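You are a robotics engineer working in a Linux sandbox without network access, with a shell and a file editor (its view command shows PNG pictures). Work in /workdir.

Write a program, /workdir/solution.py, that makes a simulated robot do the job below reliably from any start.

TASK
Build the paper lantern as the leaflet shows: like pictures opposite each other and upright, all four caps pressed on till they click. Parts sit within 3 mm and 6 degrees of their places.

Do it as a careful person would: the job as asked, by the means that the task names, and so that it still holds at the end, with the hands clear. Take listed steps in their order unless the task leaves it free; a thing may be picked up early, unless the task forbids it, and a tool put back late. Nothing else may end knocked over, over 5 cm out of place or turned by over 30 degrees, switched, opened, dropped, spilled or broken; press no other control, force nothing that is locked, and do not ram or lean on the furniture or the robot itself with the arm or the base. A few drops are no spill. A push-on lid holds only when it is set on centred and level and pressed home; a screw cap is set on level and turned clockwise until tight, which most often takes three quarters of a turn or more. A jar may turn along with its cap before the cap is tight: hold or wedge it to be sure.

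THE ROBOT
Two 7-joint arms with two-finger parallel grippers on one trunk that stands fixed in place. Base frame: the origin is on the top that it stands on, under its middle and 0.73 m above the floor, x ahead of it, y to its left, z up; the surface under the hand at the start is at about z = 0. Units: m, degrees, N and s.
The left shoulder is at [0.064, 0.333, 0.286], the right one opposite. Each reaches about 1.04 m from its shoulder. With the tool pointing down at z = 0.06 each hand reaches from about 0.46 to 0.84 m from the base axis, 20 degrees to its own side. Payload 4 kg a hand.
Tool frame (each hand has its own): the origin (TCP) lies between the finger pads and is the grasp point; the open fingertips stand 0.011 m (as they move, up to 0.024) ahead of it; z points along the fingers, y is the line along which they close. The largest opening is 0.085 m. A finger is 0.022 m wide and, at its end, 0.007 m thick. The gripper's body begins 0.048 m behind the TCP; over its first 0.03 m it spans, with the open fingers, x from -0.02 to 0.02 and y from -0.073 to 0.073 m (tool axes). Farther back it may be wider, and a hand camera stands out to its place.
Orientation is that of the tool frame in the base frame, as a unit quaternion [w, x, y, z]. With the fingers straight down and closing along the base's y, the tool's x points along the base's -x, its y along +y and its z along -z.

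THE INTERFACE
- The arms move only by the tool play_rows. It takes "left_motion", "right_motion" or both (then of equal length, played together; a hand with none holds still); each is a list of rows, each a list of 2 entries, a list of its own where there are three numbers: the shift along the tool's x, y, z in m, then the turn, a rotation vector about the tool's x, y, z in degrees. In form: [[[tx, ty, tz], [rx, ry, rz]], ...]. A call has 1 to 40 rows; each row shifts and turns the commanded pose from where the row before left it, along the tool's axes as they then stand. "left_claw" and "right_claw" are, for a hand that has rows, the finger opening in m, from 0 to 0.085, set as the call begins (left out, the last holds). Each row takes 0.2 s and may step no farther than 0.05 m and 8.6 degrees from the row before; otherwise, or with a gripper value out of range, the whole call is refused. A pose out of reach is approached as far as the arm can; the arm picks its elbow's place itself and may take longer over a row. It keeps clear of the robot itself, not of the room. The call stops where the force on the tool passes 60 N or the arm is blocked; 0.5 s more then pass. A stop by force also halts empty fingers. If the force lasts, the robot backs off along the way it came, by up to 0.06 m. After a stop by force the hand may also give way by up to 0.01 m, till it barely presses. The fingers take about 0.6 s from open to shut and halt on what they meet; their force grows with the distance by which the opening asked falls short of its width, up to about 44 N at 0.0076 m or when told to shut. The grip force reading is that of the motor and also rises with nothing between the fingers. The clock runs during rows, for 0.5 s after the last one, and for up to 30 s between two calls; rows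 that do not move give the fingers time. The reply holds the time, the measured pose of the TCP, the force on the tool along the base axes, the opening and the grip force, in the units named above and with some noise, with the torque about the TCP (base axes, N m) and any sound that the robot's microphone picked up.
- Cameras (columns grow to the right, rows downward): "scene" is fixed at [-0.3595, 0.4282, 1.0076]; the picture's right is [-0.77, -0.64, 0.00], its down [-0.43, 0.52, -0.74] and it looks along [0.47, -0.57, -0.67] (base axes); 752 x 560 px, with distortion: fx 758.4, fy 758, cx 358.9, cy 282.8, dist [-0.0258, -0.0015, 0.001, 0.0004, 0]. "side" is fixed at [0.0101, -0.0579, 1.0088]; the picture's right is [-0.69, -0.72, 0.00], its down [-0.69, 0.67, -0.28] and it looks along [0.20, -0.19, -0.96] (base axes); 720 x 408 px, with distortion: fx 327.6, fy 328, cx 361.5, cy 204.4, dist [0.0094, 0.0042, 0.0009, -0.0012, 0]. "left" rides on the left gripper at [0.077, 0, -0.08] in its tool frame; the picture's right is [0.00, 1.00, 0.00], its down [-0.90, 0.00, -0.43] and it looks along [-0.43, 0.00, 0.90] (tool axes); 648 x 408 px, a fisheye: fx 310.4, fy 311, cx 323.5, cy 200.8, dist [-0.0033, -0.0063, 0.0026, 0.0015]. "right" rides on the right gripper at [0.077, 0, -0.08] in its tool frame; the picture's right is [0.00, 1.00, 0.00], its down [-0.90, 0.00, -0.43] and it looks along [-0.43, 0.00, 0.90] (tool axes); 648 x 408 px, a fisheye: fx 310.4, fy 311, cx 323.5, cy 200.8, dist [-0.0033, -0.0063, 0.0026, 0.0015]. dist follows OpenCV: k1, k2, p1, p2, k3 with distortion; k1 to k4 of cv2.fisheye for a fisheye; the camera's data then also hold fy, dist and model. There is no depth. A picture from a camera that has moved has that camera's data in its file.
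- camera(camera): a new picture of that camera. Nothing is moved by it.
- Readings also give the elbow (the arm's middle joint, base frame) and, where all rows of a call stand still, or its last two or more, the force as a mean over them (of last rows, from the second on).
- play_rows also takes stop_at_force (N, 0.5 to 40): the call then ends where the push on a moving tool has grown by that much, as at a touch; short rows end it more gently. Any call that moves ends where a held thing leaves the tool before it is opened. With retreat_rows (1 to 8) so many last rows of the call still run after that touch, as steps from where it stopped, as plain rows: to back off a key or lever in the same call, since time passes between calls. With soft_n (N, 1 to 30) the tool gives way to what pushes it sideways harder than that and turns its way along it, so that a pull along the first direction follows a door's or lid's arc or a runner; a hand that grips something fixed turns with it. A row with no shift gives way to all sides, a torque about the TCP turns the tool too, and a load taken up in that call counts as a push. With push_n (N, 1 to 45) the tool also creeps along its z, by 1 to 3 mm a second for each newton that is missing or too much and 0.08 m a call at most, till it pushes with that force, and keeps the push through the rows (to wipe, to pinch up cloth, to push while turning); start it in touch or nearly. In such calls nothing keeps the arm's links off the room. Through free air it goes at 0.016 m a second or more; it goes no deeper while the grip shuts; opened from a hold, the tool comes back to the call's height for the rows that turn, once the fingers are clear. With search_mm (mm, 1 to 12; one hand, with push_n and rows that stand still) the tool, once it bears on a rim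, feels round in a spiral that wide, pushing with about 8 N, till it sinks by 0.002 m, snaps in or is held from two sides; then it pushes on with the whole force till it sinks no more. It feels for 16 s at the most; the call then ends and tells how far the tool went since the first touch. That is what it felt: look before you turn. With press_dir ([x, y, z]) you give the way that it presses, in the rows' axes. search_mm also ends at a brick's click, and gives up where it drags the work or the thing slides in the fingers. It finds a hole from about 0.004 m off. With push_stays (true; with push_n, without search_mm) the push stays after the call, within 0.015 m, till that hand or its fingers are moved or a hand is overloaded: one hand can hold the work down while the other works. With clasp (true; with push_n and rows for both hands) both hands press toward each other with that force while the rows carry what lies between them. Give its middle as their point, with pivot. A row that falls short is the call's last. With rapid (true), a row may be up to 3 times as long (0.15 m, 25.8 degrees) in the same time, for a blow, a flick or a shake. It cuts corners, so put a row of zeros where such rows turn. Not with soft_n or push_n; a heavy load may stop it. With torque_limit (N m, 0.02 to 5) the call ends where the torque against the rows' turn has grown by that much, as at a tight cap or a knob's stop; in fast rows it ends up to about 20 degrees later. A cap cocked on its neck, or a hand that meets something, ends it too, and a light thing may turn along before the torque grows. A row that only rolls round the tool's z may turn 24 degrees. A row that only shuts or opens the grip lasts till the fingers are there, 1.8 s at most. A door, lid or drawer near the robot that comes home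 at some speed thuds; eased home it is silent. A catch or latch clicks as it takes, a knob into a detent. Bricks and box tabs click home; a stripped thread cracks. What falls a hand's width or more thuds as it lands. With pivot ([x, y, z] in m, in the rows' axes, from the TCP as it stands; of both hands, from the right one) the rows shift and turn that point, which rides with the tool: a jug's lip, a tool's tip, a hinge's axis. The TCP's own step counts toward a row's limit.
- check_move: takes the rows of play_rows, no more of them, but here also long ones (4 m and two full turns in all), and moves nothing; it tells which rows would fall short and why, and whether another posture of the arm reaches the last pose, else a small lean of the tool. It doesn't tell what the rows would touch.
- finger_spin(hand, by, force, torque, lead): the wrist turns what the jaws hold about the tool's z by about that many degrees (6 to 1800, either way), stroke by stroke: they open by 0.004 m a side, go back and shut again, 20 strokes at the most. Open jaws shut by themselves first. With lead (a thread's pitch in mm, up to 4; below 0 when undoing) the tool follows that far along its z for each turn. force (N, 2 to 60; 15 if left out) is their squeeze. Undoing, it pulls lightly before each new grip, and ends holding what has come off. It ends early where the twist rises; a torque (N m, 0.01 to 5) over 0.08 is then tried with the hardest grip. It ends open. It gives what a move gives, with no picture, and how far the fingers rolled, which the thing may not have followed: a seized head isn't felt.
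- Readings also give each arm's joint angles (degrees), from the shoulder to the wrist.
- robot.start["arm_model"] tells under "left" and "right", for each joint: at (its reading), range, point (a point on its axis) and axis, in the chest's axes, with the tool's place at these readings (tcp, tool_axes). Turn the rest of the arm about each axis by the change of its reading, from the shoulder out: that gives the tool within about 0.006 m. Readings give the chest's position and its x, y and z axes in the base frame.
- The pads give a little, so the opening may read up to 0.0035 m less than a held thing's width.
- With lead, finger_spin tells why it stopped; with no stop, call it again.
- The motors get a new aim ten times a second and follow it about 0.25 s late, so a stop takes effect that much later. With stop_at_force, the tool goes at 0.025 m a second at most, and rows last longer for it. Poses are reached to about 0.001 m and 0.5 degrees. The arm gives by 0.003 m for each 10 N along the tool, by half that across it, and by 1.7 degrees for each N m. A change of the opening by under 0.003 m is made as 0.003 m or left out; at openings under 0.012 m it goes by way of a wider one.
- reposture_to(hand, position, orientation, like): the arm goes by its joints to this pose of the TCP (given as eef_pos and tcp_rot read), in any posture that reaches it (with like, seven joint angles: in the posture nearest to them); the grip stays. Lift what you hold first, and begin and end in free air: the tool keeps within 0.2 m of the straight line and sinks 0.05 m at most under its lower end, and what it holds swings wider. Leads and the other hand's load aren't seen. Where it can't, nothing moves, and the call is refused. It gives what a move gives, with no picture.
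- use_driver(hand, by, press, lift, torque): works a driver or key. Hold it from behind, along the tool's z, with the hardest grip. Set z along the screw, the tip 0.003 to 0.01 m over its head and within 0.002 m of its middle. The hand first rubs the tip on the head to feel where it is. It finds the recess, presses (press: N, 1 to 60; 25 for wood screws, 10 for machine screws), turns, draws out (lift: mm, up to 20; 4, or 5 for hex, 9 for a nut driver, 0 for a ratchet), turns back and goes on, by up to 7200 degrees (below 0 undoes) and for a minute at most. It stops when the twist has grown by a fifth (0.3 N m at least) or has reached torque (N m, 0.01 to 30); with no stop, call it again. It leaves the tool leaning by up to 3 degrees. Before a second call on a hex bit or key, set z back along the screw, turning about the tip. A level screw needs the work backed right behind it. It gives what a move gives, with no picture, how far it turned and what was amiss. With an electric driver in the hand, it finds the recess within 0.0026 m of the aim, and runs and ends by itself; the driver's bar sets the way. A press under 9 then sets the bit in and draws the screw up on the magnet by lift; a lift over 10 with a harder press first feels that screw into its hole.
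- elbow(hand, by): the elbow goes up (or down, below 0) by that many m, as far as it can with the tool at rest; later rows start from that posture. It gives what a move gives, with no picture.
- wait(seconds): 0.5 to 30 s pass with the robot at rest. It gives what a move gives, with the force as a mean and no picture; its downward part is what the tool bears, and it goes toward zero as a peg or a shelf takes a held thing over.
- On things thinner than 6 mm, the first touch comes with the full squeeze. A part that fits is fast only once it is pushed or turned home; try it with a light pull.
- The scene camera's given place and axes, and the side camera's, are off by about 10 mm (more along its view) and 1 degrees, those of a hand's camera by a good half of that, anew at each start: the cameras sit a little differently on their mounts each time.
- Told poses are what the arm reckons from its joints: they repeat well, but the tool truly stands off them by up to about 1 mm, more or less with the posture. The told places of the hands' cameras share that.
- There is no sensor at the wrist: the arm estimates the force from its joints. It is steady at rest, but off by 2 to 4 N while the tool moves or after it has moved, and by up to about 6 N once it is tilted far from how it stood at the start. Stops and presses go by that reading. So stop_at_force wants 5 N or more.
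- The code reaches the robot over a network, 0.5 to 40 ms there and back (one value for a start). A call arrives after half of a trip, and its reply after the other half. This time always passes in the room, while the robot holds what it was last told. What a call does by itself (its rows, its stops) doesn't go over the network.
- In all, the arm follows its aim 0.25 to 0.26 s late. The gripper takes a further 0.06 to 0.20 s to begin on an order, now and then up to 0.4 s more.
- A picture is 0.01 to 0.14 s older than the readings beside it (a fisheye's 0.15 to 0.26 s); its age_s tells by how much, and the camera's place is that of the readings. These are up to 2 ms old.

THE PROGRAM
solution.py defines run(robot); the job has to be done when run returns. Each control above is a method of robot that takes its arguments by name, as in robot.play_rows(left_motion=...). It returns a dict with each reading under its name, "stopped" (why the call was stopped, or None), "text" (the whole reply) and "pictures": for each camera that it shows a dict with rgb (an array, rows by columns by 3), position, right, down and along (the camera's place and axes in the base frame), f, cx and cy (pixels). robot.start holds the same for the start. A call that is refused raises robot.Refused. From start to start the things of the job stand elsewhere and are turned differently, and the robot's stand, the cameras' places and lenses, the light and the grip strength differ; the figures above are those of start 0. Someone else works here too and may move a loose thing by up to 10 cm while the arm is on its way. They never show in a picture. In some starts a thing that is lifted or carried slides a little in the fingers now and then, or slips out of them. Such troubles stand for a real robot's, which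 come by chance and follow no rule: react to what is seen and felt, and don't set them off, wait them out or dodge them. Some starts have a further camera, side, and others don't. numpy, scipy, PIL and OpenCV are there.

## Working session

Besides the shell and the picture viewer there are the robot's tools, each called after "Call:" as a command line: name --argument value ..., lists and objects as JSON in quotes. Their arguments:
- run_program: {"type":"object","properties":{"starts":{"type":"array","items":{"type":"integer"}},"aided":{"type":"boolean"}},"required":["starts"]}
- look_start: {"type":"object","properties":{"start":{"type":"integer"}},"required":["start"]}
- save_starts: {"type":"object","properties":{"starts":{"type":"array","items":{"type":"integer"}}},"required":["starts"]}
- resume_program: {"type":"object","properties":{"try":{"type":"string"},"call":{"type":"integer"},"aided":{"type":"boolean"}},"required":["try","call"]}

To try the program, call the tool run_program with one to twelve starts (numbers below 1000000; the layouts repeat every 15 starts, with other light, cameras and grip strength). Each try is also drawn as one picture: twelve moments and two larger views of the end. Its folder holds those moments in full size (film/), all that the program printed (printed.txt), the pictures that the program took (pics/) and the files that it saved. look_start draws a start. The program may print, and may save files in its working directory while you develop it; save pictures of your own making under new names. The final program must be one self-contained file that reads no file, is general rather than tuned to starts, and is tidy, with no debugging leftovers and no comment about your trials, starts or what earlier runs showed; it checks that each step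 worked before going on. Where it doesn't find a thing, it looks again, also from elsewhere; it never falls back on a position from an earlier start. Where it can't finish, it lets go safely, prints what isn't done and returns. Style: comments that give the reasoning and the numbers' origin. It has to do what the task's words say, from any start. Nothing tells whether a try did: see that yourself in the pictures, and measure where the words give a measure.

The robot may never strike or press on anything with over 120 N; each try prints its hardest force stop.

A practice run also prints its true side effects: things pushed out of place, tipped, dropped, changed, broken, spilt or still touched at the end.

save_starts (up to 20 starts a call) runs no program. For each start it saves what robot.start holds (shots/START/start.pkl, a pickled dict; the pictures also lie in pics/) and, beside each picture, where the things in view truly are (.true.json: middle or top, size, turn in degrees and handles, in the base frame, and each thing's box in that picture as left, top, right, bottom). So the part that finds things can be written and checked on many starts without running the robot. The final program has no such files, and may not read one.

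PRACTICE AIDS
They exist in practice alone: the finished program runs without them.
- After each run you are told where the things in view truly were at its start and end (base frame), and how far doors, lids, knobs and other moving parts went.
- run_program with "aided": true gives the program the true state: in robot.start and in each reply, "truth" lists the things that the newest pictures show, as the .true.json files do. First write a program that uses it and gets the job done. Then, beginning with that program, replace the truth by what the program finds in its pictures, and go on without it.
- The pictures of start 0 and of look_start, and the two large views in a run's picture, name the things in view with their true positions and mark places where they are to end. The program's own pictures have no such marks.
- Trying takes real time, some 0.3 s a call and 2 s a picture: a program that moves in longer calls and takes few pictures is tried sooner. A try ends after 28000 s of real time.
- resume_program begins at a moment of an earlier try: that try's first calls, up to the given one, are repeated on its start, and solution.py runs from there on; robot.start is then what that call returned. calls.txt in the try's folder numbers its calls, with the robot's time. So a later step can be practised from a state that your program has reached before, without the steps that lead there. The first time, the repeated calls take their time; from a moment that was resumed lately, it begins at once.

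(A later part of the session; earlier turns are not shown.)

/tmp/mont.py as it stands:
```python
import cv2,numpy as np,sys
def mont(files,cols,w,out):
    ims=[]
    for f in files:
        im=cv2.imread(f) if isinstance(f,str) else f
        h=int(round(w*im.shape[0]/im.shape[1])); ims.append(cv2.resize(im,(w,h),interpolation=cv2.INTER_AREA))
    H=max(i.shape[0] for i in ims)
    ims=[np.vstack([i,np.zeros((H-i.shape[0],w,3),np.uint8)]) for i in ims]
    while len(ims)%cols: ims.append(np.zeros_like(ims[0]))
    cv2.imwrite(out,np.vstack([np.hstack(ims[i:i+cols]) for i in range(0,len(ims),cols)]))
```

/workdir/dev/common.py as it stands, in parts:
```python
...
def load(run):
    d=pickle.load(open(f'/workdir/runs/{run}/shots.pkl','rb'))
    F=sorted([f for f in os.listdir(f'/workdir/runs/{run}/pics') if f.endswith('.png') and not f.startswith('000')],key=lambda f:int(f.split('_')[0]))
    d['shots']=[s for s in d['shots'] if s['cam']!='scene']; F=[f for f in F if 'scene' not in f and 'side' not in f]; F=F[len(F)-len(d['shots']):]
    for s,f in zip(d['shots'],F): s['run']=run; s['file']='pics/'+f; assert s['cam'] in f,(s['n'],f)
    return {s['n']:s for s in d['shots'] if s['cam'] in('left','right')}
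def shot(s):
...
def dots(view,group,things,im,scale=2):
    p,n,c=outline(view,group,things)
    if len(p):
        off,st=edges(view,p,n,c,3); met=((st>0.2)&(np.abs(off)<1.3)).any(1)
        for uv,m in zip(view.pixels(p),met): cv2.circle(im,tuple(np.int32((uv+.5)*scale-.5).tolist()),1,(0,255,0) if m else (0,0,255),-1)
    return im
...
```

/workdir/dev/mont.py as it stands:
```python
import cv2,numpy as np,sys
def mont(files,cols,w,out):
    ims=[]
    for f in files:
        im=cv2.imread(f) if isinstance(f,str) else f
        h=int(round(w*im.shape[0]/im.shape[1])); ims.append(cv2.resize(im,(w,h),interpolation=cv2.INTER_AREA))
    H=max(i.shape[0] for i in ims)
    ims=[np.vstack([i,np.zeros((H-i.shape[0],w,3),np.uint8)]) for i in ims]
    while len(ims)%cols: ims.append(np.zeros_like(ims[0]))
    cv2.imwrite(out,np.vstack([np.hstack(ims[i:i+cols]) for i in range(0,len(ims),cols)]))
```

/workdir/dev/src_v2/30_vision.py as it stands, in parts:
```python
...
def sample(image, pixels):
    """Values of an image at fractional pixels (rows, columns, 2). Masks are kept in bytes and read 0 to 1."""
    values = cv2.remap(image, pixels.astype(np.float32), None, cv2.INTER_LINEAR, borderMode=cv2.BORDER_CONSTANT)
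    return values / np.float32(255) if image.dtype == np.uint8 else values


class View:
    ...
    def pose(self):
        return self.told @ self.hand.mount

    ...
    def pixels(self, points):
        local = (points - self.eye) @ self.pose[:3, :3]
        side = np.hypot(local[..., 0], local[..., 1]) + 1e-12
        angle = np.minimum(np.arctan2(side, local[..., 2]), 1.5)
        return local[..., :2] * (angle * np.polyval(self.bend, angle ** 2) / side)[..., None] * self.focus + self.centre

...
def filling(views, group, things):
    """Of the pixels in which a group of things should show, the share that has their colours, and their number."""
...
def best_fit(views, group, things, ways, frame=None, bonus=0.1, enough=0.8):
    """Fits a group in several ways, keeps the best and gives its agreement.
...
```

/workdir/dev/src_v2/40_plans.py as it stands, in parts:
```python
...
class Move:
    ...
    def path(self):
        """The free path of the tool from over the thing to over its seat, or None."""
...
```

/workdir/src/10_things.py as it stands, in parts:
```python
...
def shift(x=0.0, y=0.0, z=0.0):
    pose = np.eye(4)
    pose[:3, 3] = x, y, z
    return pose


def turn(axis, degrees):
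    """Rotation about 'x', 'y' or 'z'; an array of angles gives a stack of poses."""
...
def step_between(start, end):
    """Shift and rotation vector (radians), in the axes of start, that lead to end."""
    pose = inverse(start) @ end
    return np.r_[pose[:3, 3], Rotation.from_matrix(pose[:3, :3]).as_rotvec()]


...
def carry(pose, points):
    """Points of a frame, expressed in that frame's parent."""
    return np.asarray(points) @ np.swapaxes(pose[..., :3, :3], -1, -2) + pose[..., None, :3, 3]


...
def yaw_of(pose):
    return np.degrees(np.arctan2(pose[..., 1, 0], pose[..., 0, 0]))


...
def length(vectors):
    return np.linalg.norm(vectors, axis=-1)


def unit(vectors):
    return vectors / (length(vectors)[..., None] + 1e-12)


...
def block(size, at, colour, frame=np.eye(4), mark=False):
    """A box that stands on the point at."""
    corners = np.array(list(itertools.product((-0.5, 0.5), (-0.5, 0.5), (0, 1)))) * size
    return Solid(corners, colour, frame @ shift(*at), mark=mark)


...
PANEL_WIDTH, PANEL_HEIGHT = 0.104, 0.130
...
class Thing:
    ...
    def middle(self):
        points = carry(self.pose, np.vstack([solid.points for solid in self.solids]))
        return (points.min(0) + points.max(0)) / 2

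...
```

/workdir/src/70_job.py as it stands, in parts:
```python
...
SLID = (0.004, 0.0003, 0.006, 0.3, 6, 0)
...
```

```bash
cd /workdir && sed -n 60,110p dev/common.py | cut -c1-220; awk '$1>=430 && $1<=442' runs/079_start2028/log.txt | cut -c1-230; grep -n "CHECK\|REFUSED" runs/079_start2028/printed.txt | tail -3 | cut -c1-300; sed -n '/^MOVE \[525/,$p' runs/079_start2030/printed.txt | grep -v "^END\|^ *$" | cut -c1-200 | head -20; awk '$1>=561' runs/079_start2030/log.txt | cut -c1-200 | head -24
```

```text
def full_layout(s):
    T=layout(s)
    if not any(t.kind=='panel rack' for t in T):
        P=[t for t in T if t.kind=='panel']; c=np.mean([p.place for p in P],0); T.append(Thing('panel rack',on_table(c[0],c[1],yaw_of(P[0].pose))))
    return seat_up(T)
PARK={'left':np.array([70,5,0,75,0,100,0.]),'right':np.array([-70,5,0,75,0,100,0.])}

class PlanHand:
    def __init__(s,side,T): s.side=side; s.arm=ARMS[side]; s.T=T; s.held=None; s.avoids=lambda t:False
    def room(s,without=(),planning=True):
        o='left' if s.side=='right' else 'right'; P={'left':np.array([75,5,0,75,0,100,0.]),'right':np.array([-75,5,0,75,0,100,0.])}
        return Room(s.arm,[t for t in s.T if t not in without],ARMS[o],P[o])
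def load(run):
    d=pickle.load(open(f'/workdir/runs/{run}/shots.pkl','rb'))
    F=sorted([f for f in os.listdir(f'/workdir/runs/{run}/pics') if f.endswith('.png') and not f.startswith('000')],key=lambda f:int(f.split('_')[0]))
    d['shots']=[s for s in d['shots'] if s['cam']!='scene']; F=[f for f in F if 'scene' not in f and 'side' not in f]; F=F[len(F)-len(d['shots']):]
    for s,f in zip(d['shots'],F): s['run']=run; s['file']='pics/'+f; assert s['cam'] in f,(s['n'],f)
    return {s['n']:s for s in d['shots'] if s['cam'] in('left','right')}
def shot(s):
    H={k:FakeHand() for k in('left','right')}
    for k,m in zip(H,s['mounts']): H[k].mount=m.copy(); H[k].doubt=0.003
    d=dict(s); d['rgb']=cv2.imread(f"/workdir/runs/{s['run']}/{s['file']}")[:,:,::-1].copy()
    T=[]
    for k,p,pic,host in s['things']: t=Thing(k,p.copy()); t.picture=pic; T.append(t)
    for t,x in zip(T,s['things']):
        if x[3] is not None: t.seat=Seat(T[x[3]],inverse(T[x[3]].pose)@t.pose,0.014)
    return mkview(d,H),T
def dots(view,group,things,im,scale=2):
    p,n,c=outline(view,group,things)
    if len(p):
        off,st=edges(view,p,n,c,3); met=((st>0.2)&(np.abs(off)<1.3)).any(1)
        for uv,m in zip(view.pixels(p),met): cv2.circle(im,tuple(np.int32((uv+.5)*scale-.5).tolist()),1,(0,255,0) if m else (0,0,255),-1)
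    return im
def cell_at(s):
    """A Cell with the model and readings of a saved shot; its robot cannot move."""
    class R: pass
    r=R(); r.start=dict(_m); r.start.update(s['state']); r.Refused=RuntimeError
    c=Cell(r); v,T=shot(s); c.things=T
    for h,m,k in zip(c.hands,s['mounts'],s['held']):
        h.mount=m.copy(); h.doubt=0.003
        if k is not None: h.held=T[k]; h.grip=inverse(T[k].pose)@h.tool
    for t in T:
        if t.host is not None: t.seat=c.seat_of(t) or t.seat
        t.strayed=t.pose[2,2]<0.95
    g=np.array([(x,y) for x in np.arange(0.1,0.6,0.02) for y in np.arange(-0.6,0.6,0.02)]); c.spots=g[np.argsort(length(g-(0.4,0)))]
    return c
def views_of(S,ns,c):
    H={h.side:h for h in c.hands}; V=[]
    for n in ns:
        d=dict(S[n]); d['rgb']=cv2.imread(f"/workdir/runs/{d['run']}/{d['file']}")[:,:,::-1].copy(); V.append(mkview(d,H))
    return V
430 530.2 l command<steady_look<look_at_held 1 [0. 0. 0.]  -> [0.3857, -0.2437, 0.1899] lean 0.7 yaw -122.2 F [-0.6, 1.7, -1.1] op 0.0051 40.3 q [50, 59, -39, 39, 33, 88, 49] 
433 534.9 r command<travel<go 14 [-101.  -239.2   91.9] 0.085 -> [0.1994, -0.4394, 0.3362] lean 27.3 yaw 26.8 F [-0.1, 0.3, -2.4] op 0.0849 0.2 q [-37, -19, -29, 120, 18, 82, 36] 
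434 538.1 r command<travel<go 13 [30.1 -2.   5.7] 0.085 -> [0.2031, -0.404, 0.3054] lean 44.7 yaw 124.6 F [2.1, 0.8, -3.3] op 0.0849 0.1 q [-10, -17, -45, 134, 29, 80, 75] 
435 541.2 r command<travel<go 13 [ 110.8  166.6 -154.9] 0.085 -> [0.2447, -0.1618, 0.358] lean 36.2 yaw 149.9 F [3.4, -0.8, -0.2] op 0.0849 0.0 q [0, -15, -65, 112, 23, 79, 80] 
436 541.9 r command<steady_look<view_of 1 [0. 0. 0.]  -> [0.2446, -0.1621, 0.3579] lean 36.2 yaw 149.7 F [3.4, -0.8, -0.2] op 0.0849 0.1 q [0, -15, -65, 112, 23, 79, 80] 
439 543.9 r command<travel<rise 7 [ 176.7   62.4 -164.1]  -> [0.0952, 0.0141, 0.4502] lean 0.3 yaw 144.1 F [-0.4, 1.2, 0.0] op 0.0849 0.0 q [-42, -15, -102, 74, -15, 103, 80] 
154:  REFUSED reposture_to it found no way there; nothing moved
158:  REFUSED reposture_to it found no way there; nothing moved
161:  REFUSED reposture_to it found no way there; nothing moved
MOVE [525] t=681 right panel [0.12  0.083 0.006] to base cost 9 lean 0/0 cpu 1.9
  [527] t=685.5 play_rows  ['stops so far: 1'] [0.3654, 0.4931, 0.4497] F [-2.3, -2.8, 1.6] 0.0851 0.0
  [528] t=688.4 reposture_to  ['stops so far: 1'] [0.1494, 0.6647, 0.4499] F [-2.8, -0.6, 2.2] 0.0851 0.1
  [530] t=691.6 play_rows  ['stops so far: 1'] [0.4588, -0.2613, 0.3173] F [0.1, 0.1, -0.1] 0.0269 0.0
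  [531] t=694.7 play_rows  ['stops so far: 1'] [0.119, 0.0826, 0.2044] F [0.5, 1.6, 0.0] 0.0269 0.1
  [532] t=695.4 play_rows  ['stops so far: 1'] [0.1189, 0.0826, 0.2044] F [0.4, 1.5, 0.0] 0.0269 0.1
    [533] fetch panel rack(4) 0.78 by [ 0.5 -0.8  0. ] 0.3 err [ 3.5 -2.1  0. ] 0.2 t0 
    [533] fetch panel(1) 0.99 by [-0.2  0.3 -0. ] 0.2 err [ 0.3 -0.2 -0. ] 0.1 t0 toadstool
  [536] t=696.7 play_rows  ['stops so far: 1'] [0.12, 0.0836, 0.1896] F [0.1, 0.8, -0.2] 0.0269 0.1
  [537] t=697.4 play_rows  ['stops so far: 1'] [0.1201, 0.0822, 0.1909] F [0.2, 1.0, -0.2] 0.0269 0.0
  [538] t=698.1 play_rows  ['stops so far: 1'] [0.12, 0.0825, 0.1897] F [0.2, 0.7, -0.7] 0.0269 0.0
  [539] t=698.8 play_rows  ['stops so far: 1'] [0.1208, 0.0836, 0.1898] F [0.1, 0.8, -0.9] 0.0269 0.0
  [540] t=701.7 play_rows  ['stops so far: 1'] [0.1199, 0.0819, 0.1304] F [0.2, -0.4, 0.0] 0.0269 0.1
  [541] t=702.5 play_rows  ['stops so far: 1'] [0.121, 0.0829, 0.1298] F [0.8, -0.5, -0.6] 0.0269 0.1
  [542] t=703.2 play_rows  ['stops so far: 1'] [0.1197, 0.0831, 0.1296] F [0.8, 0.1, 0.0] 0.0269 0.1
  [543] t=703.9 play_rows  ['stops so far: 1'] [0.1208, 0.0821, 0.1312] F [0.1, 0.1, 0.2] 0.0269 0.0
  [544] t=704.6 play_rows  ['stops so far: 1'] [0.1197, 0.0831, 0.1296] F [-0.1, 0.0, 0.2] 0.0269 0.1
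  [545] t=706.3 play_rows  ['stops so far: 1'] [0.1197, 0.0831, 0.1297] F [0.1, -0.1, 0.5] 0.0053 18.8
  [546] t=707.8 play_rows  ['stops so far: 1'] [0.1202, 0.0829, 0.1899] F [0.4, -0.4, -0.5] 0.0053 19.1
  [547] t=708.5 play_rows  ['stops so far: 1'] [0.1201, 0.0828, 0.1895] F [0.3, -0.5, -0.3] 0.0053 19.1
561 725.8 l command<reposture<park<view_of_face<g 0   -> [0.1497, 0.6643, 0.4499] lean 0.3 yaw 75.2 F [-1.6, -1.7, 0.5] op 0.0851 0.0 q [-74, 5, 1, 75, 0, 100, 0] 
562 728.4 r command<straight<_short 3 [-2.6  0.7  3.2]  -> [0.4237, 0.1817, 0.3178] lean 4.8 yaw -160.4 F [0.2, 1.3, 0.0] op 0.0053 18.3 q [52, 60, -16, 7, 12, 117, 144] 
563 729.2 r command<straight<_short 2 [-1.7  0.6  1.4]  -> [0.423, 0.1813, 0.3172] lean 5.2 yaw -160.4 F [0.2, 1.6, -0.4] op 0.0053 19.5 q [53, 59, -8, 8, 4, 118, 144] 
564 729.9 r command<straight<_short 2 [-2.4  0.8  0.7]  -> [0.4223, 0.1809, 0.3167] lean 5.4 yaw -160.4 F [0.0, 1.0, -1.3] op 0.0053 19.1 q [53, 60, -8, 7, 4, 118, 144] 
565 730.8 r command<straight<_short 2 [-3.2  0.9  0.1]  -> [0.4223, 0.1804, 0.3163] lean 5.7 yaw -160.9 F [0.0, 0.7, -1.0] op 0.0053 19.2 q [52, 59, -8, 8, 4, 117, 144] 
566 736.2 r command<feel<put_away 40 [-19.5  -0.9 196.7]  -> [0.4239, 0.1804, 0.2089] lean 5.7 yaw -160.7 F [2.2, 0.9, 0.3] op 0.0053 18.1 q [51, 54, -7, 40, 2, 91, 144] stopped in row 24 (right hand)
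567 737.4 r command<set_fingers<put_away 2 [0. 0. 0.] 0.0193 -> [0.4226, 0.1813, 0.2088] lean 5.7 yaw -160.9 F [-0.1, 0.3, -0.3] op 0.0189 0.0 q [51, 54, -7, 40, 2, 91, 144] 
568 738.5 r command<straight<_short 3 [  0.   0. -60.]  -> [0.4285, 0.1824, 0.2685] lean 5.7 yaw -160.9 F [-0.5, -0.2, -1.6] op 0.0189 0.1 q [51, 55, -7, 26, 2, 104, 144] 
570 742.1 r command<travel<rise 11 [ 238.8 -173.  -169.8]  -> [0.271, -0.0544, 0.4512] lean 0.2 yaw -161.1 F [-0.4, 1.2, 0.5] op 0.0189 0.1 q [42, 6, -11, 74, 1, 100, 145] 
571 746.4 r command<reposture<park<run<run 0   -> [0.3997, -0.3979, 0.4495] lean 0.0 yaw 61.8 F [0.9, 1.0, -1.0] op 0.0189 0.2 q [-6, 5, 7, 75, 0, 100, 74] 
572 750.8 r command<reposture<park<run<run 0   -> [0.1496, -0.6639, 0.4498] lean 0.1 yaw -74.9 F [0.1, 0.2, -0.1] op 0.0189 0.0 q [-68, 5, 8, 75, -1, 100, 1] 
```

```bash
cd /workdir && ls runs/079_start2028/pics | grep png | tail -8;  ls runs/079_start2030/pics | grep png | tail -8; cat src/20_arms.py | sed -n '/^class Room/,$p'
```

```text
404_right.png
410_left.png
443_right.png
447_right.png
457_left.png
473_left.png
479_right.png
517_scene.png
536_right.png
567_left.png
571_left.png
579_right.png
594_right.png
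601_right.png
605_left.png
621_scene.png
class Room:
    """What one arm has to keep clear of: the table, the things on it, the mast and both arms."""

    MAST = [(np.array([0, 0, 0.0]), np.array([0, 0, 0.05]), 0.055),           # clamp between the arms
            (np.array([0, 0, 0.08]), np.array([-0.22, 0, 1.0]), 0.03)]        # the mast leans back
    ROBOT_GAP = 0.01        # the arm's own guard wants more room than its outline takes

    def __init__(self, arm, things, other_arm, other_q):
        self.arm, self.things = arm, things
        elbow, wrist, tool = other_arm.chain(other_q)
        self.rods = self.MAST + [(other_arm.foot, other_arm.shoulder, Arm.THICK),
                                 (other_arm.shoulder, elbow, Arm.THICK), (elbow, wrist, Arm.THICK),
                                 (wrist, place_of(tool) - 0.05 * tool[:3, 2], 0.09)]

    def clearance(self, q, tool_balls):
        """Least distance of the arm from anything, for rows of joint angles.

        Parts far from the fingertips are known less well, so they are taken up to 8 mm larger.
        """
        arm, n = self.arm, len(tool_balls)
        points, radii = arm.balls(q.reshape(-1, 7), tool_balls)
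        radii = radii + np.clip(0.25 * (radii - 0.008), 0, 0.008)
        gap = gaps_to(self.things, points, radii).min(-1)
        for start, end, radius in self.rods:
            gap = np.minimum(gap, (gap_to_rod(points, start, end, radius + self.ROBOT_GAP) - radii).min(-1))
        own = gap_to_rod(points[:, :n], arm.foot, arm.shoulder, 0.048)
        own = np.minimum(own, gap_to_rod(points[:, :n], arm.shoulder, points[:, n + 5], Arm.THICK))
        return np.minimum(gap, (own - radii[:n]).min(-1)).reshape(q.shape[:-1])

    def allows(self, poses, tool_balls, margin):
        """For a stack of tool poses: whether each is within reach and clear by margin."""
        q = self.arm.solve(poses)
        good = self.arm.slack(q) > 0
        if good.any():
            good[good] = self.clearance(q[good], tool_balls) > margin
        return good

    def route(self, start, end, tool_balls, load, margin=0.015):
        """A free path between two sets of joint angles, as legs of tool poses, or None.

        Legs are straight in joint space, which keeps them within the limits and bends them round
        the arm's own foot. Where an end lies closer to something than margin, the margin grows
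        from there along the way.
        """
        arm, ends = self.arm, np.array([start, end])
        at_ends = np.minimum(self.clearance(ends, tool_balls), margin) - 0.001
        end_places = place_of(arm.chain(ends)[2])

        def free(q):
            away = length(place_of(arm.chain(q)[2])[:, None] - end_places) + 0.002 * np.abs(q[:, 6:] - ends[:, 6])
            return self.clearance(q, tool_balls) > np.minimum(margin, (at_ends + 0.15 * away).min(1))

        ways = itertools.chain(self.low_ways(start, end, tool_balls) if load else (),
                               self.detours(start, end), self.rambles(start, end, free))
        for base in (thing for thing in self.things if thing.kind == 'base' and load and load.kind == 'cap'):
            ways = self.round_lantern(ways, base.place)
        for stops in ways:
            legs = [self.leg(a, b) for a, b in zip(stops, stops[1:])]
            q = np.vstack(legs)
            if free(q[::4]).all() and free(q).all():
                return [arm.chain(leg)[2] for leg in legs]
        return None

    def moved(self, q, by):
        """The posture with the tool shifted."""
        via = self.arm.solve(shift(*by) @ self.arm.chain(q)[2])
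        via[6] = q[6] + wrap(via[6] - q[6])
        return via

    def lifted(self, q, height, out=0):
        """The posture with the tool at another height, and farther from the shoulder by out."""
        place = place_of(self.arm.chain(q)[2])
        return self.moved(q, unit((place - self.arm.shoulder) * (1, 1, 0)) * out + (0, 0, height - place[2]))

    def low_ways(self, start, end, tool_balls):
        """A load that has to go up goes along first and rises last, so that it does not fall far if it falls."""
        low, high = self.arm.chain([start, end])[2][:, 2, 3]
        for share, lift in itertools.product((0.8, 0.65, 0.5, 0.35), (0.025, 0.05)) if high > low + 0.1 else ():
            vias = np.array([self.lifted(start + share * (end - start), height) for height in (low + lift, high)])
            if (self.arm.slack(vias) > 0).all() and self.clearance(vias.mean(0), tool_balls) > 0.03:
                yield start, self.lifted(start, low + lift), *vias, end

    def round_lantern(self, ways, middle):
        """A cap that fell into the lantern could not be got out, so a path over it is first tried bent round it."""
        for stops in ways:
            for number in range(1, len(stops)):
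                q = self.leg(stops[number - 1], stops[number])
                off = (place_of(self.arm.chain(q)[2]) - middle) * (1, 1, 0)
                q, off = q[length(off).argmin()], off[length(off).argmin()]
                for out in (0.09, -0.09) if length(off) < 0.055 else ():
                    via = self.moved(q, out * unit(off) - off + (0, 0, 0.02))
                    if self.arm.slack(via) > 0:
                        yield *stops[:number], via, *stops[number:]
            yield stops

    def detours(self, start, end):
        """Plain paths as lists of stops: straight first, then lifted and bent outward more and more."""
        arm = self.arm

        def lifted(q, height, out=0):
            return self.lifted(q, max(height, arm.chain(q)[2][2, 3]), out)

        yield start, end
        for height in np.arange(min(arm.chain(q)[2][2, 3] for q in (start, end)), 0.56, 0.035):
            first, last = lifted(start, height), lifted(end, height)
            choices = [[first], [last], [first, last]]
            for out in (0, 0.08, -0.08, 0.16, -0.16):
                half = lifted((start + end) / 2, height, out)
                choices += [[half], [first, half, last]]
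            yield from ([start, *vias, end] for vias in choices if all(arm.slack(via) > 0 for via in vias))

    def rambles(self, start, end, free):
        """A path for tight places: trees grow from both ends toward chance postures until they meet."""
        chance, weights = np.random.default_rng(0), np.array([1, 1, 0, 1, 0.5, 0.5, 0.2])
        trees = [[[start]], [[end]]]            # each branch lists its stops from the root on

        def grow(tree, aim):
            branch = min(tree, key=lambda stops: length((stops[-1] - aim) * weights))
            leg = self.leg(branch[-1], aim)
            reached = np.argmin(np.r_[free(leg[1:]), False])
            tree += [branch + [leg[n]] for n in {reached // 2, reached} if n]
            return branch + [leg[reached]], reached == len(leg) - 1

        for count in range(400):
            aim = start + (end - start) * chance.uniform() + chance.normal(0, 1, 7) * (20, 0, 0, 0, 10, 0, 25)
            aim[1], aim[3] = chance.uniform(-25, 55), 144 - abs(chance.normal(0, 40))
            aim[5] = 180 - aim[1] - aim[3] + chance.normal(10, 25)      # fingers roughly down
            if self.arm.slack(aim) > 0:
                one = grow(trees[count % 2], aim)[0]
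                other, met = grow(trees[1 - count % 2], one[-1])
                if met:
                    stops, short = (one + other[::-1] if count % 2 == 0 else other + one[::-1]), [0]
                    while short[-1] < len(stops) - 1:
                        short.append(next((n for n in range(len(stops) - 1, short[-1], -1)
                                           if free(self.leg(stops[short[-1]], stops[n])).all()), short[-1] + 1))
                    yield [stops[n] for n in short]

    def leg(self, start, end):
        """Joint angles from start to end, about 15 mm or 5 degrees of the tool apart."""
        tool = self.arm.chain(np.linspace(start, end, 5))[2]
        count = max(length(np.diff(place_of(tool), axis=0)).sum() / 0.015, np.abs(end - start).max() / 5)
        return np.linspace(start, end, int(count) + 2)
```

```bash
cd /workdir && dev/build.sh && sed -n '/^def moves_to/,$p' src/40_plans.py | head -50; cat > /tmp/t.py <<'E'
import sys; sys.path.insert(0,'/workdir/dev')
from common import *
ims=[]
for run,lo,hi in (('079_start2028',366,375),('079_start2030',555,561),('079_start2031',449,459),('079_start2031',620,633)):
    S=load(run); n=[k for k in S if lo<=k<=hi][-1]; v,T=shot(S[n]); p=T[[k for k in S[n]['held'] if k is not None][0]]
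    tr=min([x for x in S[n]['truth'] if ' panel' in x['name']],key=lambda x:length(p.middle-x['centre']))
    # true pose: upright at the true centre
    if run.endswith('2030') or n>600 or 449<n<460:
        p.pose=shift(*tr['centre'])@turn('z',yaw_of(p.pose))@shift(z=-0.065)
    sc=best_fit([v],[p],T,[(p.pose,SLID,6)]); print(run,n,sc,filling([v],[p],T))
    im=cv2.resize(v.rgb,None,fx=2,fy=2)[:,:,::-1].copy(); dots(v,[p],T,im); c=np.int32(v.pixels(p.middle[None])[0]*2)
    ims.append(im[max(0,c[1]-220):max(0,c[1]-220)+440,max(0,c[0]-300):max(0,c[0]-300)+600])
ims=[cv2.copyMakeBorder(i,0,440-i.shape[0],0,600-i.shape[1],0) for i in ims]
cv2.imwrite('/tmp/m.png',np.vstack([np.hstack(ims[:2]),np.hstack(ims[2:])]))
E
OPENBLAS_NUM_THREADS=1 python /tmp/t.py
```

```text
def moves_to(hand, room, thing, usable, seat):
    """The moves by which one hand may bring a thing to a seat, best first.

    Both ends are tested here, the path between them is not.
    """
    handling, arm = HANDLING[thing.kind], room.arm
    held, costs, picks = usable
    tools = (seat.pose @ np.array(handling.twins))[:, None] @ held
    ends = way_in(tools, handling, seat.entry + handling.hover)
    q = arm.solve(ends)
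    slack = np.minimum(arm.slack(q).min(-1), arm.slack(picks).min(-1)) * (lean_of(tools) < STEEPEST)
    travel = np.abs(q[..., -1, :] - picks[:, -1]) @ (0.03, 0, 0, 0, 0.05, 0, 0.04)
    costs = costs + lean_of(tools) + travel + 1.5 * np.maximum(0, 12 - slack)
    order = [np.unravel_index(i, costs.shape) for i in np.argsort(costs, axis=None) if slack.flat[i] > 0]
    balls = hand_balls(handling.width + 0.014)
    for first in range(0, len(order), 20):
        batch = order[first:first + 20]
        for at, clear in zip(batch, room.allows(np.array([ends[at] for at in batch]), balls, 0.001).all(1)):
            if clear and not hand.avoids(tools[at]) and not hand.avoids(thing.pose @ held[at[1]]):
                yield Move(hand, thing, held[at[1]], seat, handling.twins[at[0]], costs[at])


def offers_for(hands, thing, seats):
    """For each seat, the moves by which any hand may bring a thing there, best first."""
    able = [hand for hand in hands if hand.held is thing] or hands
    rooms = [hand.room([thing], planning=True) for hand in able]
    usable = [usable_grips(hand, room, thing) for hand, room in zip(able, rooms)]
    for seat in seats:
        moves = [moves_to(hand, room, thing, held, seat) for hand, room, held in zip(able, rooms, usable)]
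        yield heapq.merge(*moves, key=lambda move: move.cost)


def roundabout(legs):
    """How much longer a path is than one straight up and straight across."""
    places = place_of(np.vstack(legs))
    across = places[-1] - places[0]
    return length(np.diff(places, axis=0)).sum() - length(across[:2]) - abs(across[2])


def best_move(hands, things, seats, patience=12):
    """The move to make next, when any of the things may go to any of the seats; or None.

    All things are paired with seats at once, so that the last ones are still within one arm's
    reach. The hardest pair goes first, while there is most room round the seats. A long way round
    counts against a move, as a part is at risk for as long as it is carried.
    """
    offers = {(row, column): moves for row, thing in enumerate(things)
              for column, moves in enumerate(offers_for(hands, thing, seats))}
    pools, free = {pair: list(itertools.islice(moves, 1)) for pair, moves in offers.items()}, []
    for _ in range(patience):
079_start2028 371 0.061936749314232695 (np.float32(0.9783191), np.float32(11708.173))
079_start2030 558 0.20270916273543885 (np.float32(0.9727319), np.float32(12333.051))
079_start2031 455 0.3538980673659932 (np.float32(0.9494826), np.float32(6640.0))
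079_start2031 626 0.5105328681252219 (np.float32(0.988708), np.float32(9503.9375))
```

View /tmp/m.png

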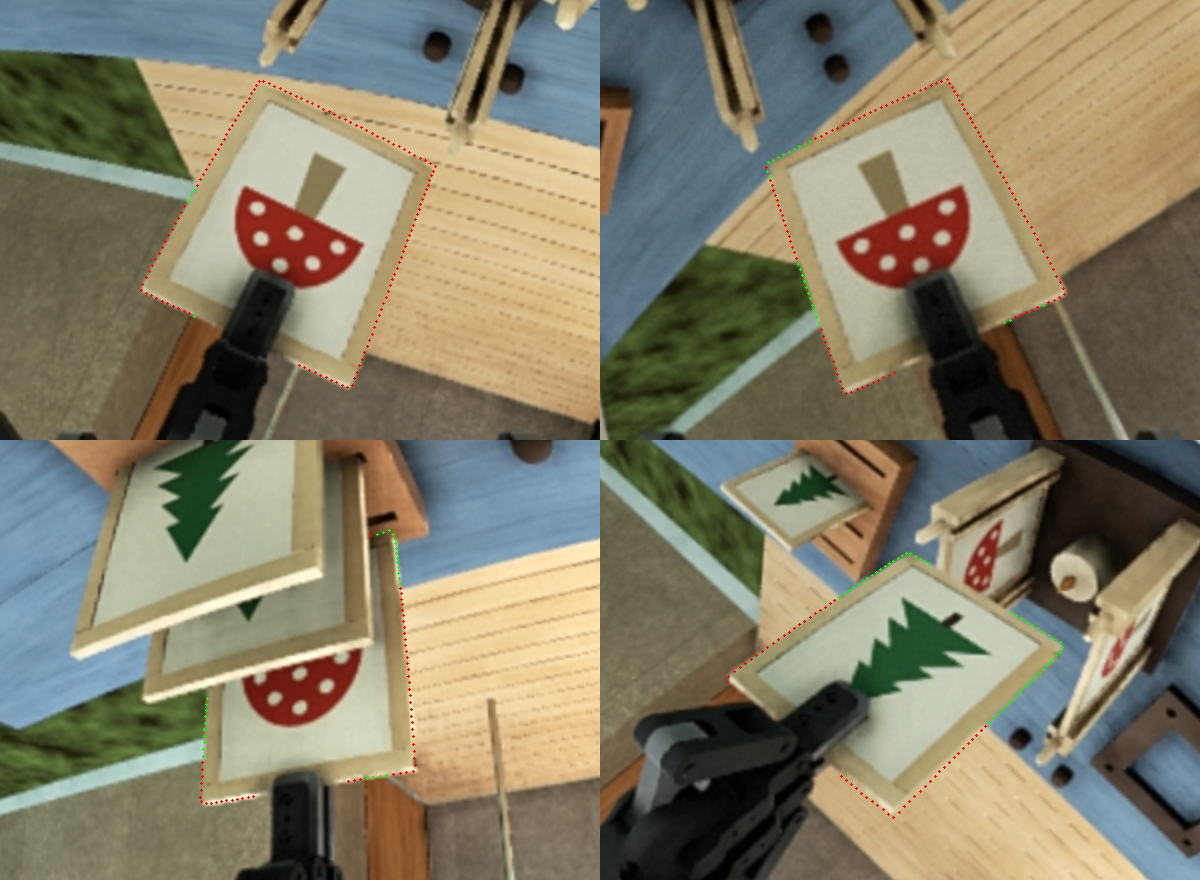

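```bash
cd /workdir && cat > /tmp/t.py <<'E'
import sys; sys.path.insert(0,'/workdir/dev')
from common import *
def face(b,t=0.0004):
    W,H=PANEL_WIDTH,PANEL_HEIGHT
    return ([block((W-2*b,t,H-2*b),(0,0,b),'white')]+[block((b,0.0054,H),(x*(W-b)/2,0,0),'wood') for x in(-1,1)]+[block((W,0.0054,b),(0,0,z),'wood') for z in (0,H-b)])
ims=[]
for run in ('079_start2028','079_start2029','079_start2030','079_start2031','078_start2023'):
    S=load(run)
    for n in S:
        s=S[n]; k=s['held'][s['cam']=='left']
        if k is None or s['things'][k][0]!='panel' or 'view_of_face' not in s['tag']: continue
        v,T=shot(s); p=T[k]
        tr=min([x for x in s['truth'] if ' panel' in x['name']],key=lambda x:length(p.middle-x['centre']))
        if tr['tilt']>2: continue
        true=shift(*tr['centre'])@turn('z',yaw_of(p.pose))@shift(z=-0.065); out=[]
        for b in (0.007,0.008,0.009):
            q=Thing('panel',true,solids=face(b)); TT=[q if t is p else t for t in T]
            sc=best_fit([v],[q],TT,[(true,(0.004,0.0003,0.006,0.3,6,0),6)],true@shift(z=0.11)); e=step_between(true,q.pose)
            out.append('%.2f x%.1f z%.1f a%.1f'%(sc,e[0]*1e3,e[2]*1e3,np.degrees(e[4])))
            if b==0.008 and len(ims)<4 and n in(371,558,455,626):
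                im=cv2.resize(v.rgb,None,fx=2,fy=2)[:,:,::-1].copy(); dots(v,[q],TT,im); c=np.int32(v.pixels(q.middle[None])[0]*2)
                ims.append(im[max(0,c[1]-220):max(0,c[1]-220)+440,max(0,c[0]-300):max(0,c[0]-300)+600])
        print(run[-4:],n,'%.2f'%abs(unit(v.eye-p.middle)@p.pose[:3,1]),' | '.join(out))
ims=[cv2.copyMakeBorder(i,0,440-i.shape[0],0,600-i.shape[1],0) for i in ims]
cv2.imwrite('/tmp/m.png',np.vstack([np.hstack(ims[:2]),np.hstack(ims[2:])]))
E
OPENBLAS_NUM_THREADS=1 python /tmp/t.py; grep -n "^COLOURS" -A14 src/30_vision.py
```

```text
7:COLOURS = {
8-    'table': ((-1.6, -1.2, 0.3, 0.5), (-0.45, -0.3, 0.18, 0.32), (-0.12, -0.07, 0.07, 0.12)),
9-    'brown': ((-99, -98, -0.45, -0.25), (0.3, 0.48, 0.92, 1.06), (-0.25, -0.18, 0.0, 0.04)),
10-    'hole': ((-99, -98, -1.35, -1.0), ANY, ANY),
11-    'orange': ((-1.8, -1.4, 0.05, 0.25), (0.88, 1.04, 1.6, 1.9), (-0.16, -0.1, 0.03, 0.08)),
12-    'wood': ((-1.2, -0.7, 98, 99), (0.3, 0.45, 1.1, 1.3), (-0.045, -0.01, 0.16, 0.22)),
13-    'white': ((-0.35, 0.05, 98, 99), (0.18, 0.3, 0.62, 0.74), (-0.12, -0.07, 0.08, 0.13)),
14-    'toadstool': ((-2.5, -2.0, 0.1, 0.4), (0.9, 1.15, 98, 99), (-99, -98, -0.25, -0.13)),
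15-    'flame': ((-1.5, -1.0, 98, 99), (0.7, 1.0, 98, 99), ANY),
16-    'fir': ((-2.8, -2.3, -0.1, 0.2), (-0.4, -0.2, 0.7, 0.9), (0.12, 0.22, 98, 99)),
17-}
18-SHADING = (0.03, 0.08)      # change of brightness from pixel to pixel that is above the grain, and that is an edge
19-COARSE = 4          # masks are worked out on every fourth pixel
20-
21-Traceback (most recent call last):
  File "/tmp/t.py", line 25, in <module>
    cv2.imwrite('/tmp/m.png',np.vstack([np.hstack(ims[:2]),np.hstack(ims[2:])]))
                                        ~~~~~~~~~^^^^^^^^^
    return _nx.concatenate(arrs, 1, dtype=dtype, casting=casting)
           ~~~~~~~~~~~~~~~^^^^^^^^^^^^^^^^^^^^^^^^^^^^^^^^^^^^^^^
ValueError: need at least one array to concatenate
```

```bash
cd /workdir && cat > /tmp/fv.py <<'E'
import sys; sys.path.insert(0,'/workdir/dev')
from common import *
def faces(runs=('079_start2028','079_start2029','079_start2030','079_start2031','078_start2023')):
  for run in runs:
    S=load(run)
    for n in S:
        s=S[n]; k=s['held'][s['cam']=='left']
        if k is None or s['things'][k][0]!='panel' or 'view_of' not in s['tag']: continue
        v,T=shot(s); p=T[k]
        tr=min([x for x in s['truth'] if ' panel' in x['name']],key=lambda x:length(p.middle-x['centre']))
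        if tr['tilt']>2 or abs(unit(v.eye-p.middle)@p.pose[:3,1])<0.3: continue
        yield run,n,v,T,p,shift(*tr['centre'])@turn('z',yaw_of(p.pose))@shift(z=-0.065)
E
cat > /tmp/t.py <<'E'
from fv import *
for run,n,v,T,p,true in faces():
    def f(pts):
        c=np.log(sample(v.image,v.pixels(carry(true,pts))[None])[0]); return np.median(np.c_[c.mean(1),c[:,0]-c[:,2],c[:,1]-(c[:,0]+c[:,2])/2],0).round(2)
    z=np.linspace(0.02,0.11,10); sg=np.sign((v.eye-p.middle)@true[:3,1])*0.0027
    print(run[-4:],n,'%.2f'%abs(unit(v.eye-p.middle)@p.pose[:3,1]),'paper',f([(x,0,h) for x in(-.038,.038) for h in z]),'frame',f([(x,sg,h) for x in(-.048,.048) for h in z]))
E
cd /tmp && OPENBLAS_NUM_THREADS=1 python /tmp/t.py
```

```text
2028 371 0.88 paper [0.37 0.45 0.01] frame [0.1  0.8  0.07]
2028 437 0.73 paper [0.26 0.52 0.02] frame [-0.02  0.85  0.05]
2029 389 0.67 paper [0.11 0.58 0.01] frame [-0.23  0.95  0.05]
2029 468 0.31 paper [0.52 0.43 0.01] frame [0.29 0.71 0.04]
2029 472 0.43 paper [0.51 0.44 0.01] frame [0.31 0.7  0.06]
2029 611 0.72 paper [0.41 0.51 0.01] frame [0.18 0.83 0.05]
2030 362 0.49 paper [0.24 0.53 0.03] frame [-0.02  0.83  0.06]
2030 379 0.48 paper [0.4  0.51 0.03] frame [0.13 0.82 0.07]
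2030 467 0.87 paper [0.25 0.5  0.01] frame [-0.04  0.85  0.04]
2030 491 0.88 paper [0.26 0.5  0.01] frame [-0.02  0.85  0.04]
2030 558 0.87 paper [0.57 0.48 0.01] frame [0.35 0.8  0.06]
2031 379 0.85 paper [0.32 0.47 0.02] frame [0.08 0.79 0.07]
2031 394 0.88 paper [0.39 0.45 0.  ] frame [0.19 0.75 0.05]
2031 455 0.81 paper [0.07 0.56 0.04] frame [-0.12  0.86  0.07]
2031 471 0.80 paper [0.24 0.53 0.03] frame [-0.05  0.85  0.07]
2031 564 0.88 paper [0.42 0.47 0.  ] frame [0.16 0.83 0.06]
2031 626 0.75 paper [0.28 0.42 0.02] frame [0.05 0.75 0.08]
2031 689 0.79 paper [0.22 0.5  0.05] frame [-0.03  0.81  0.08]
2031 705 0.89 paper [0.28 0.44 0.04] frame [0.04 0.75 0.09]
```

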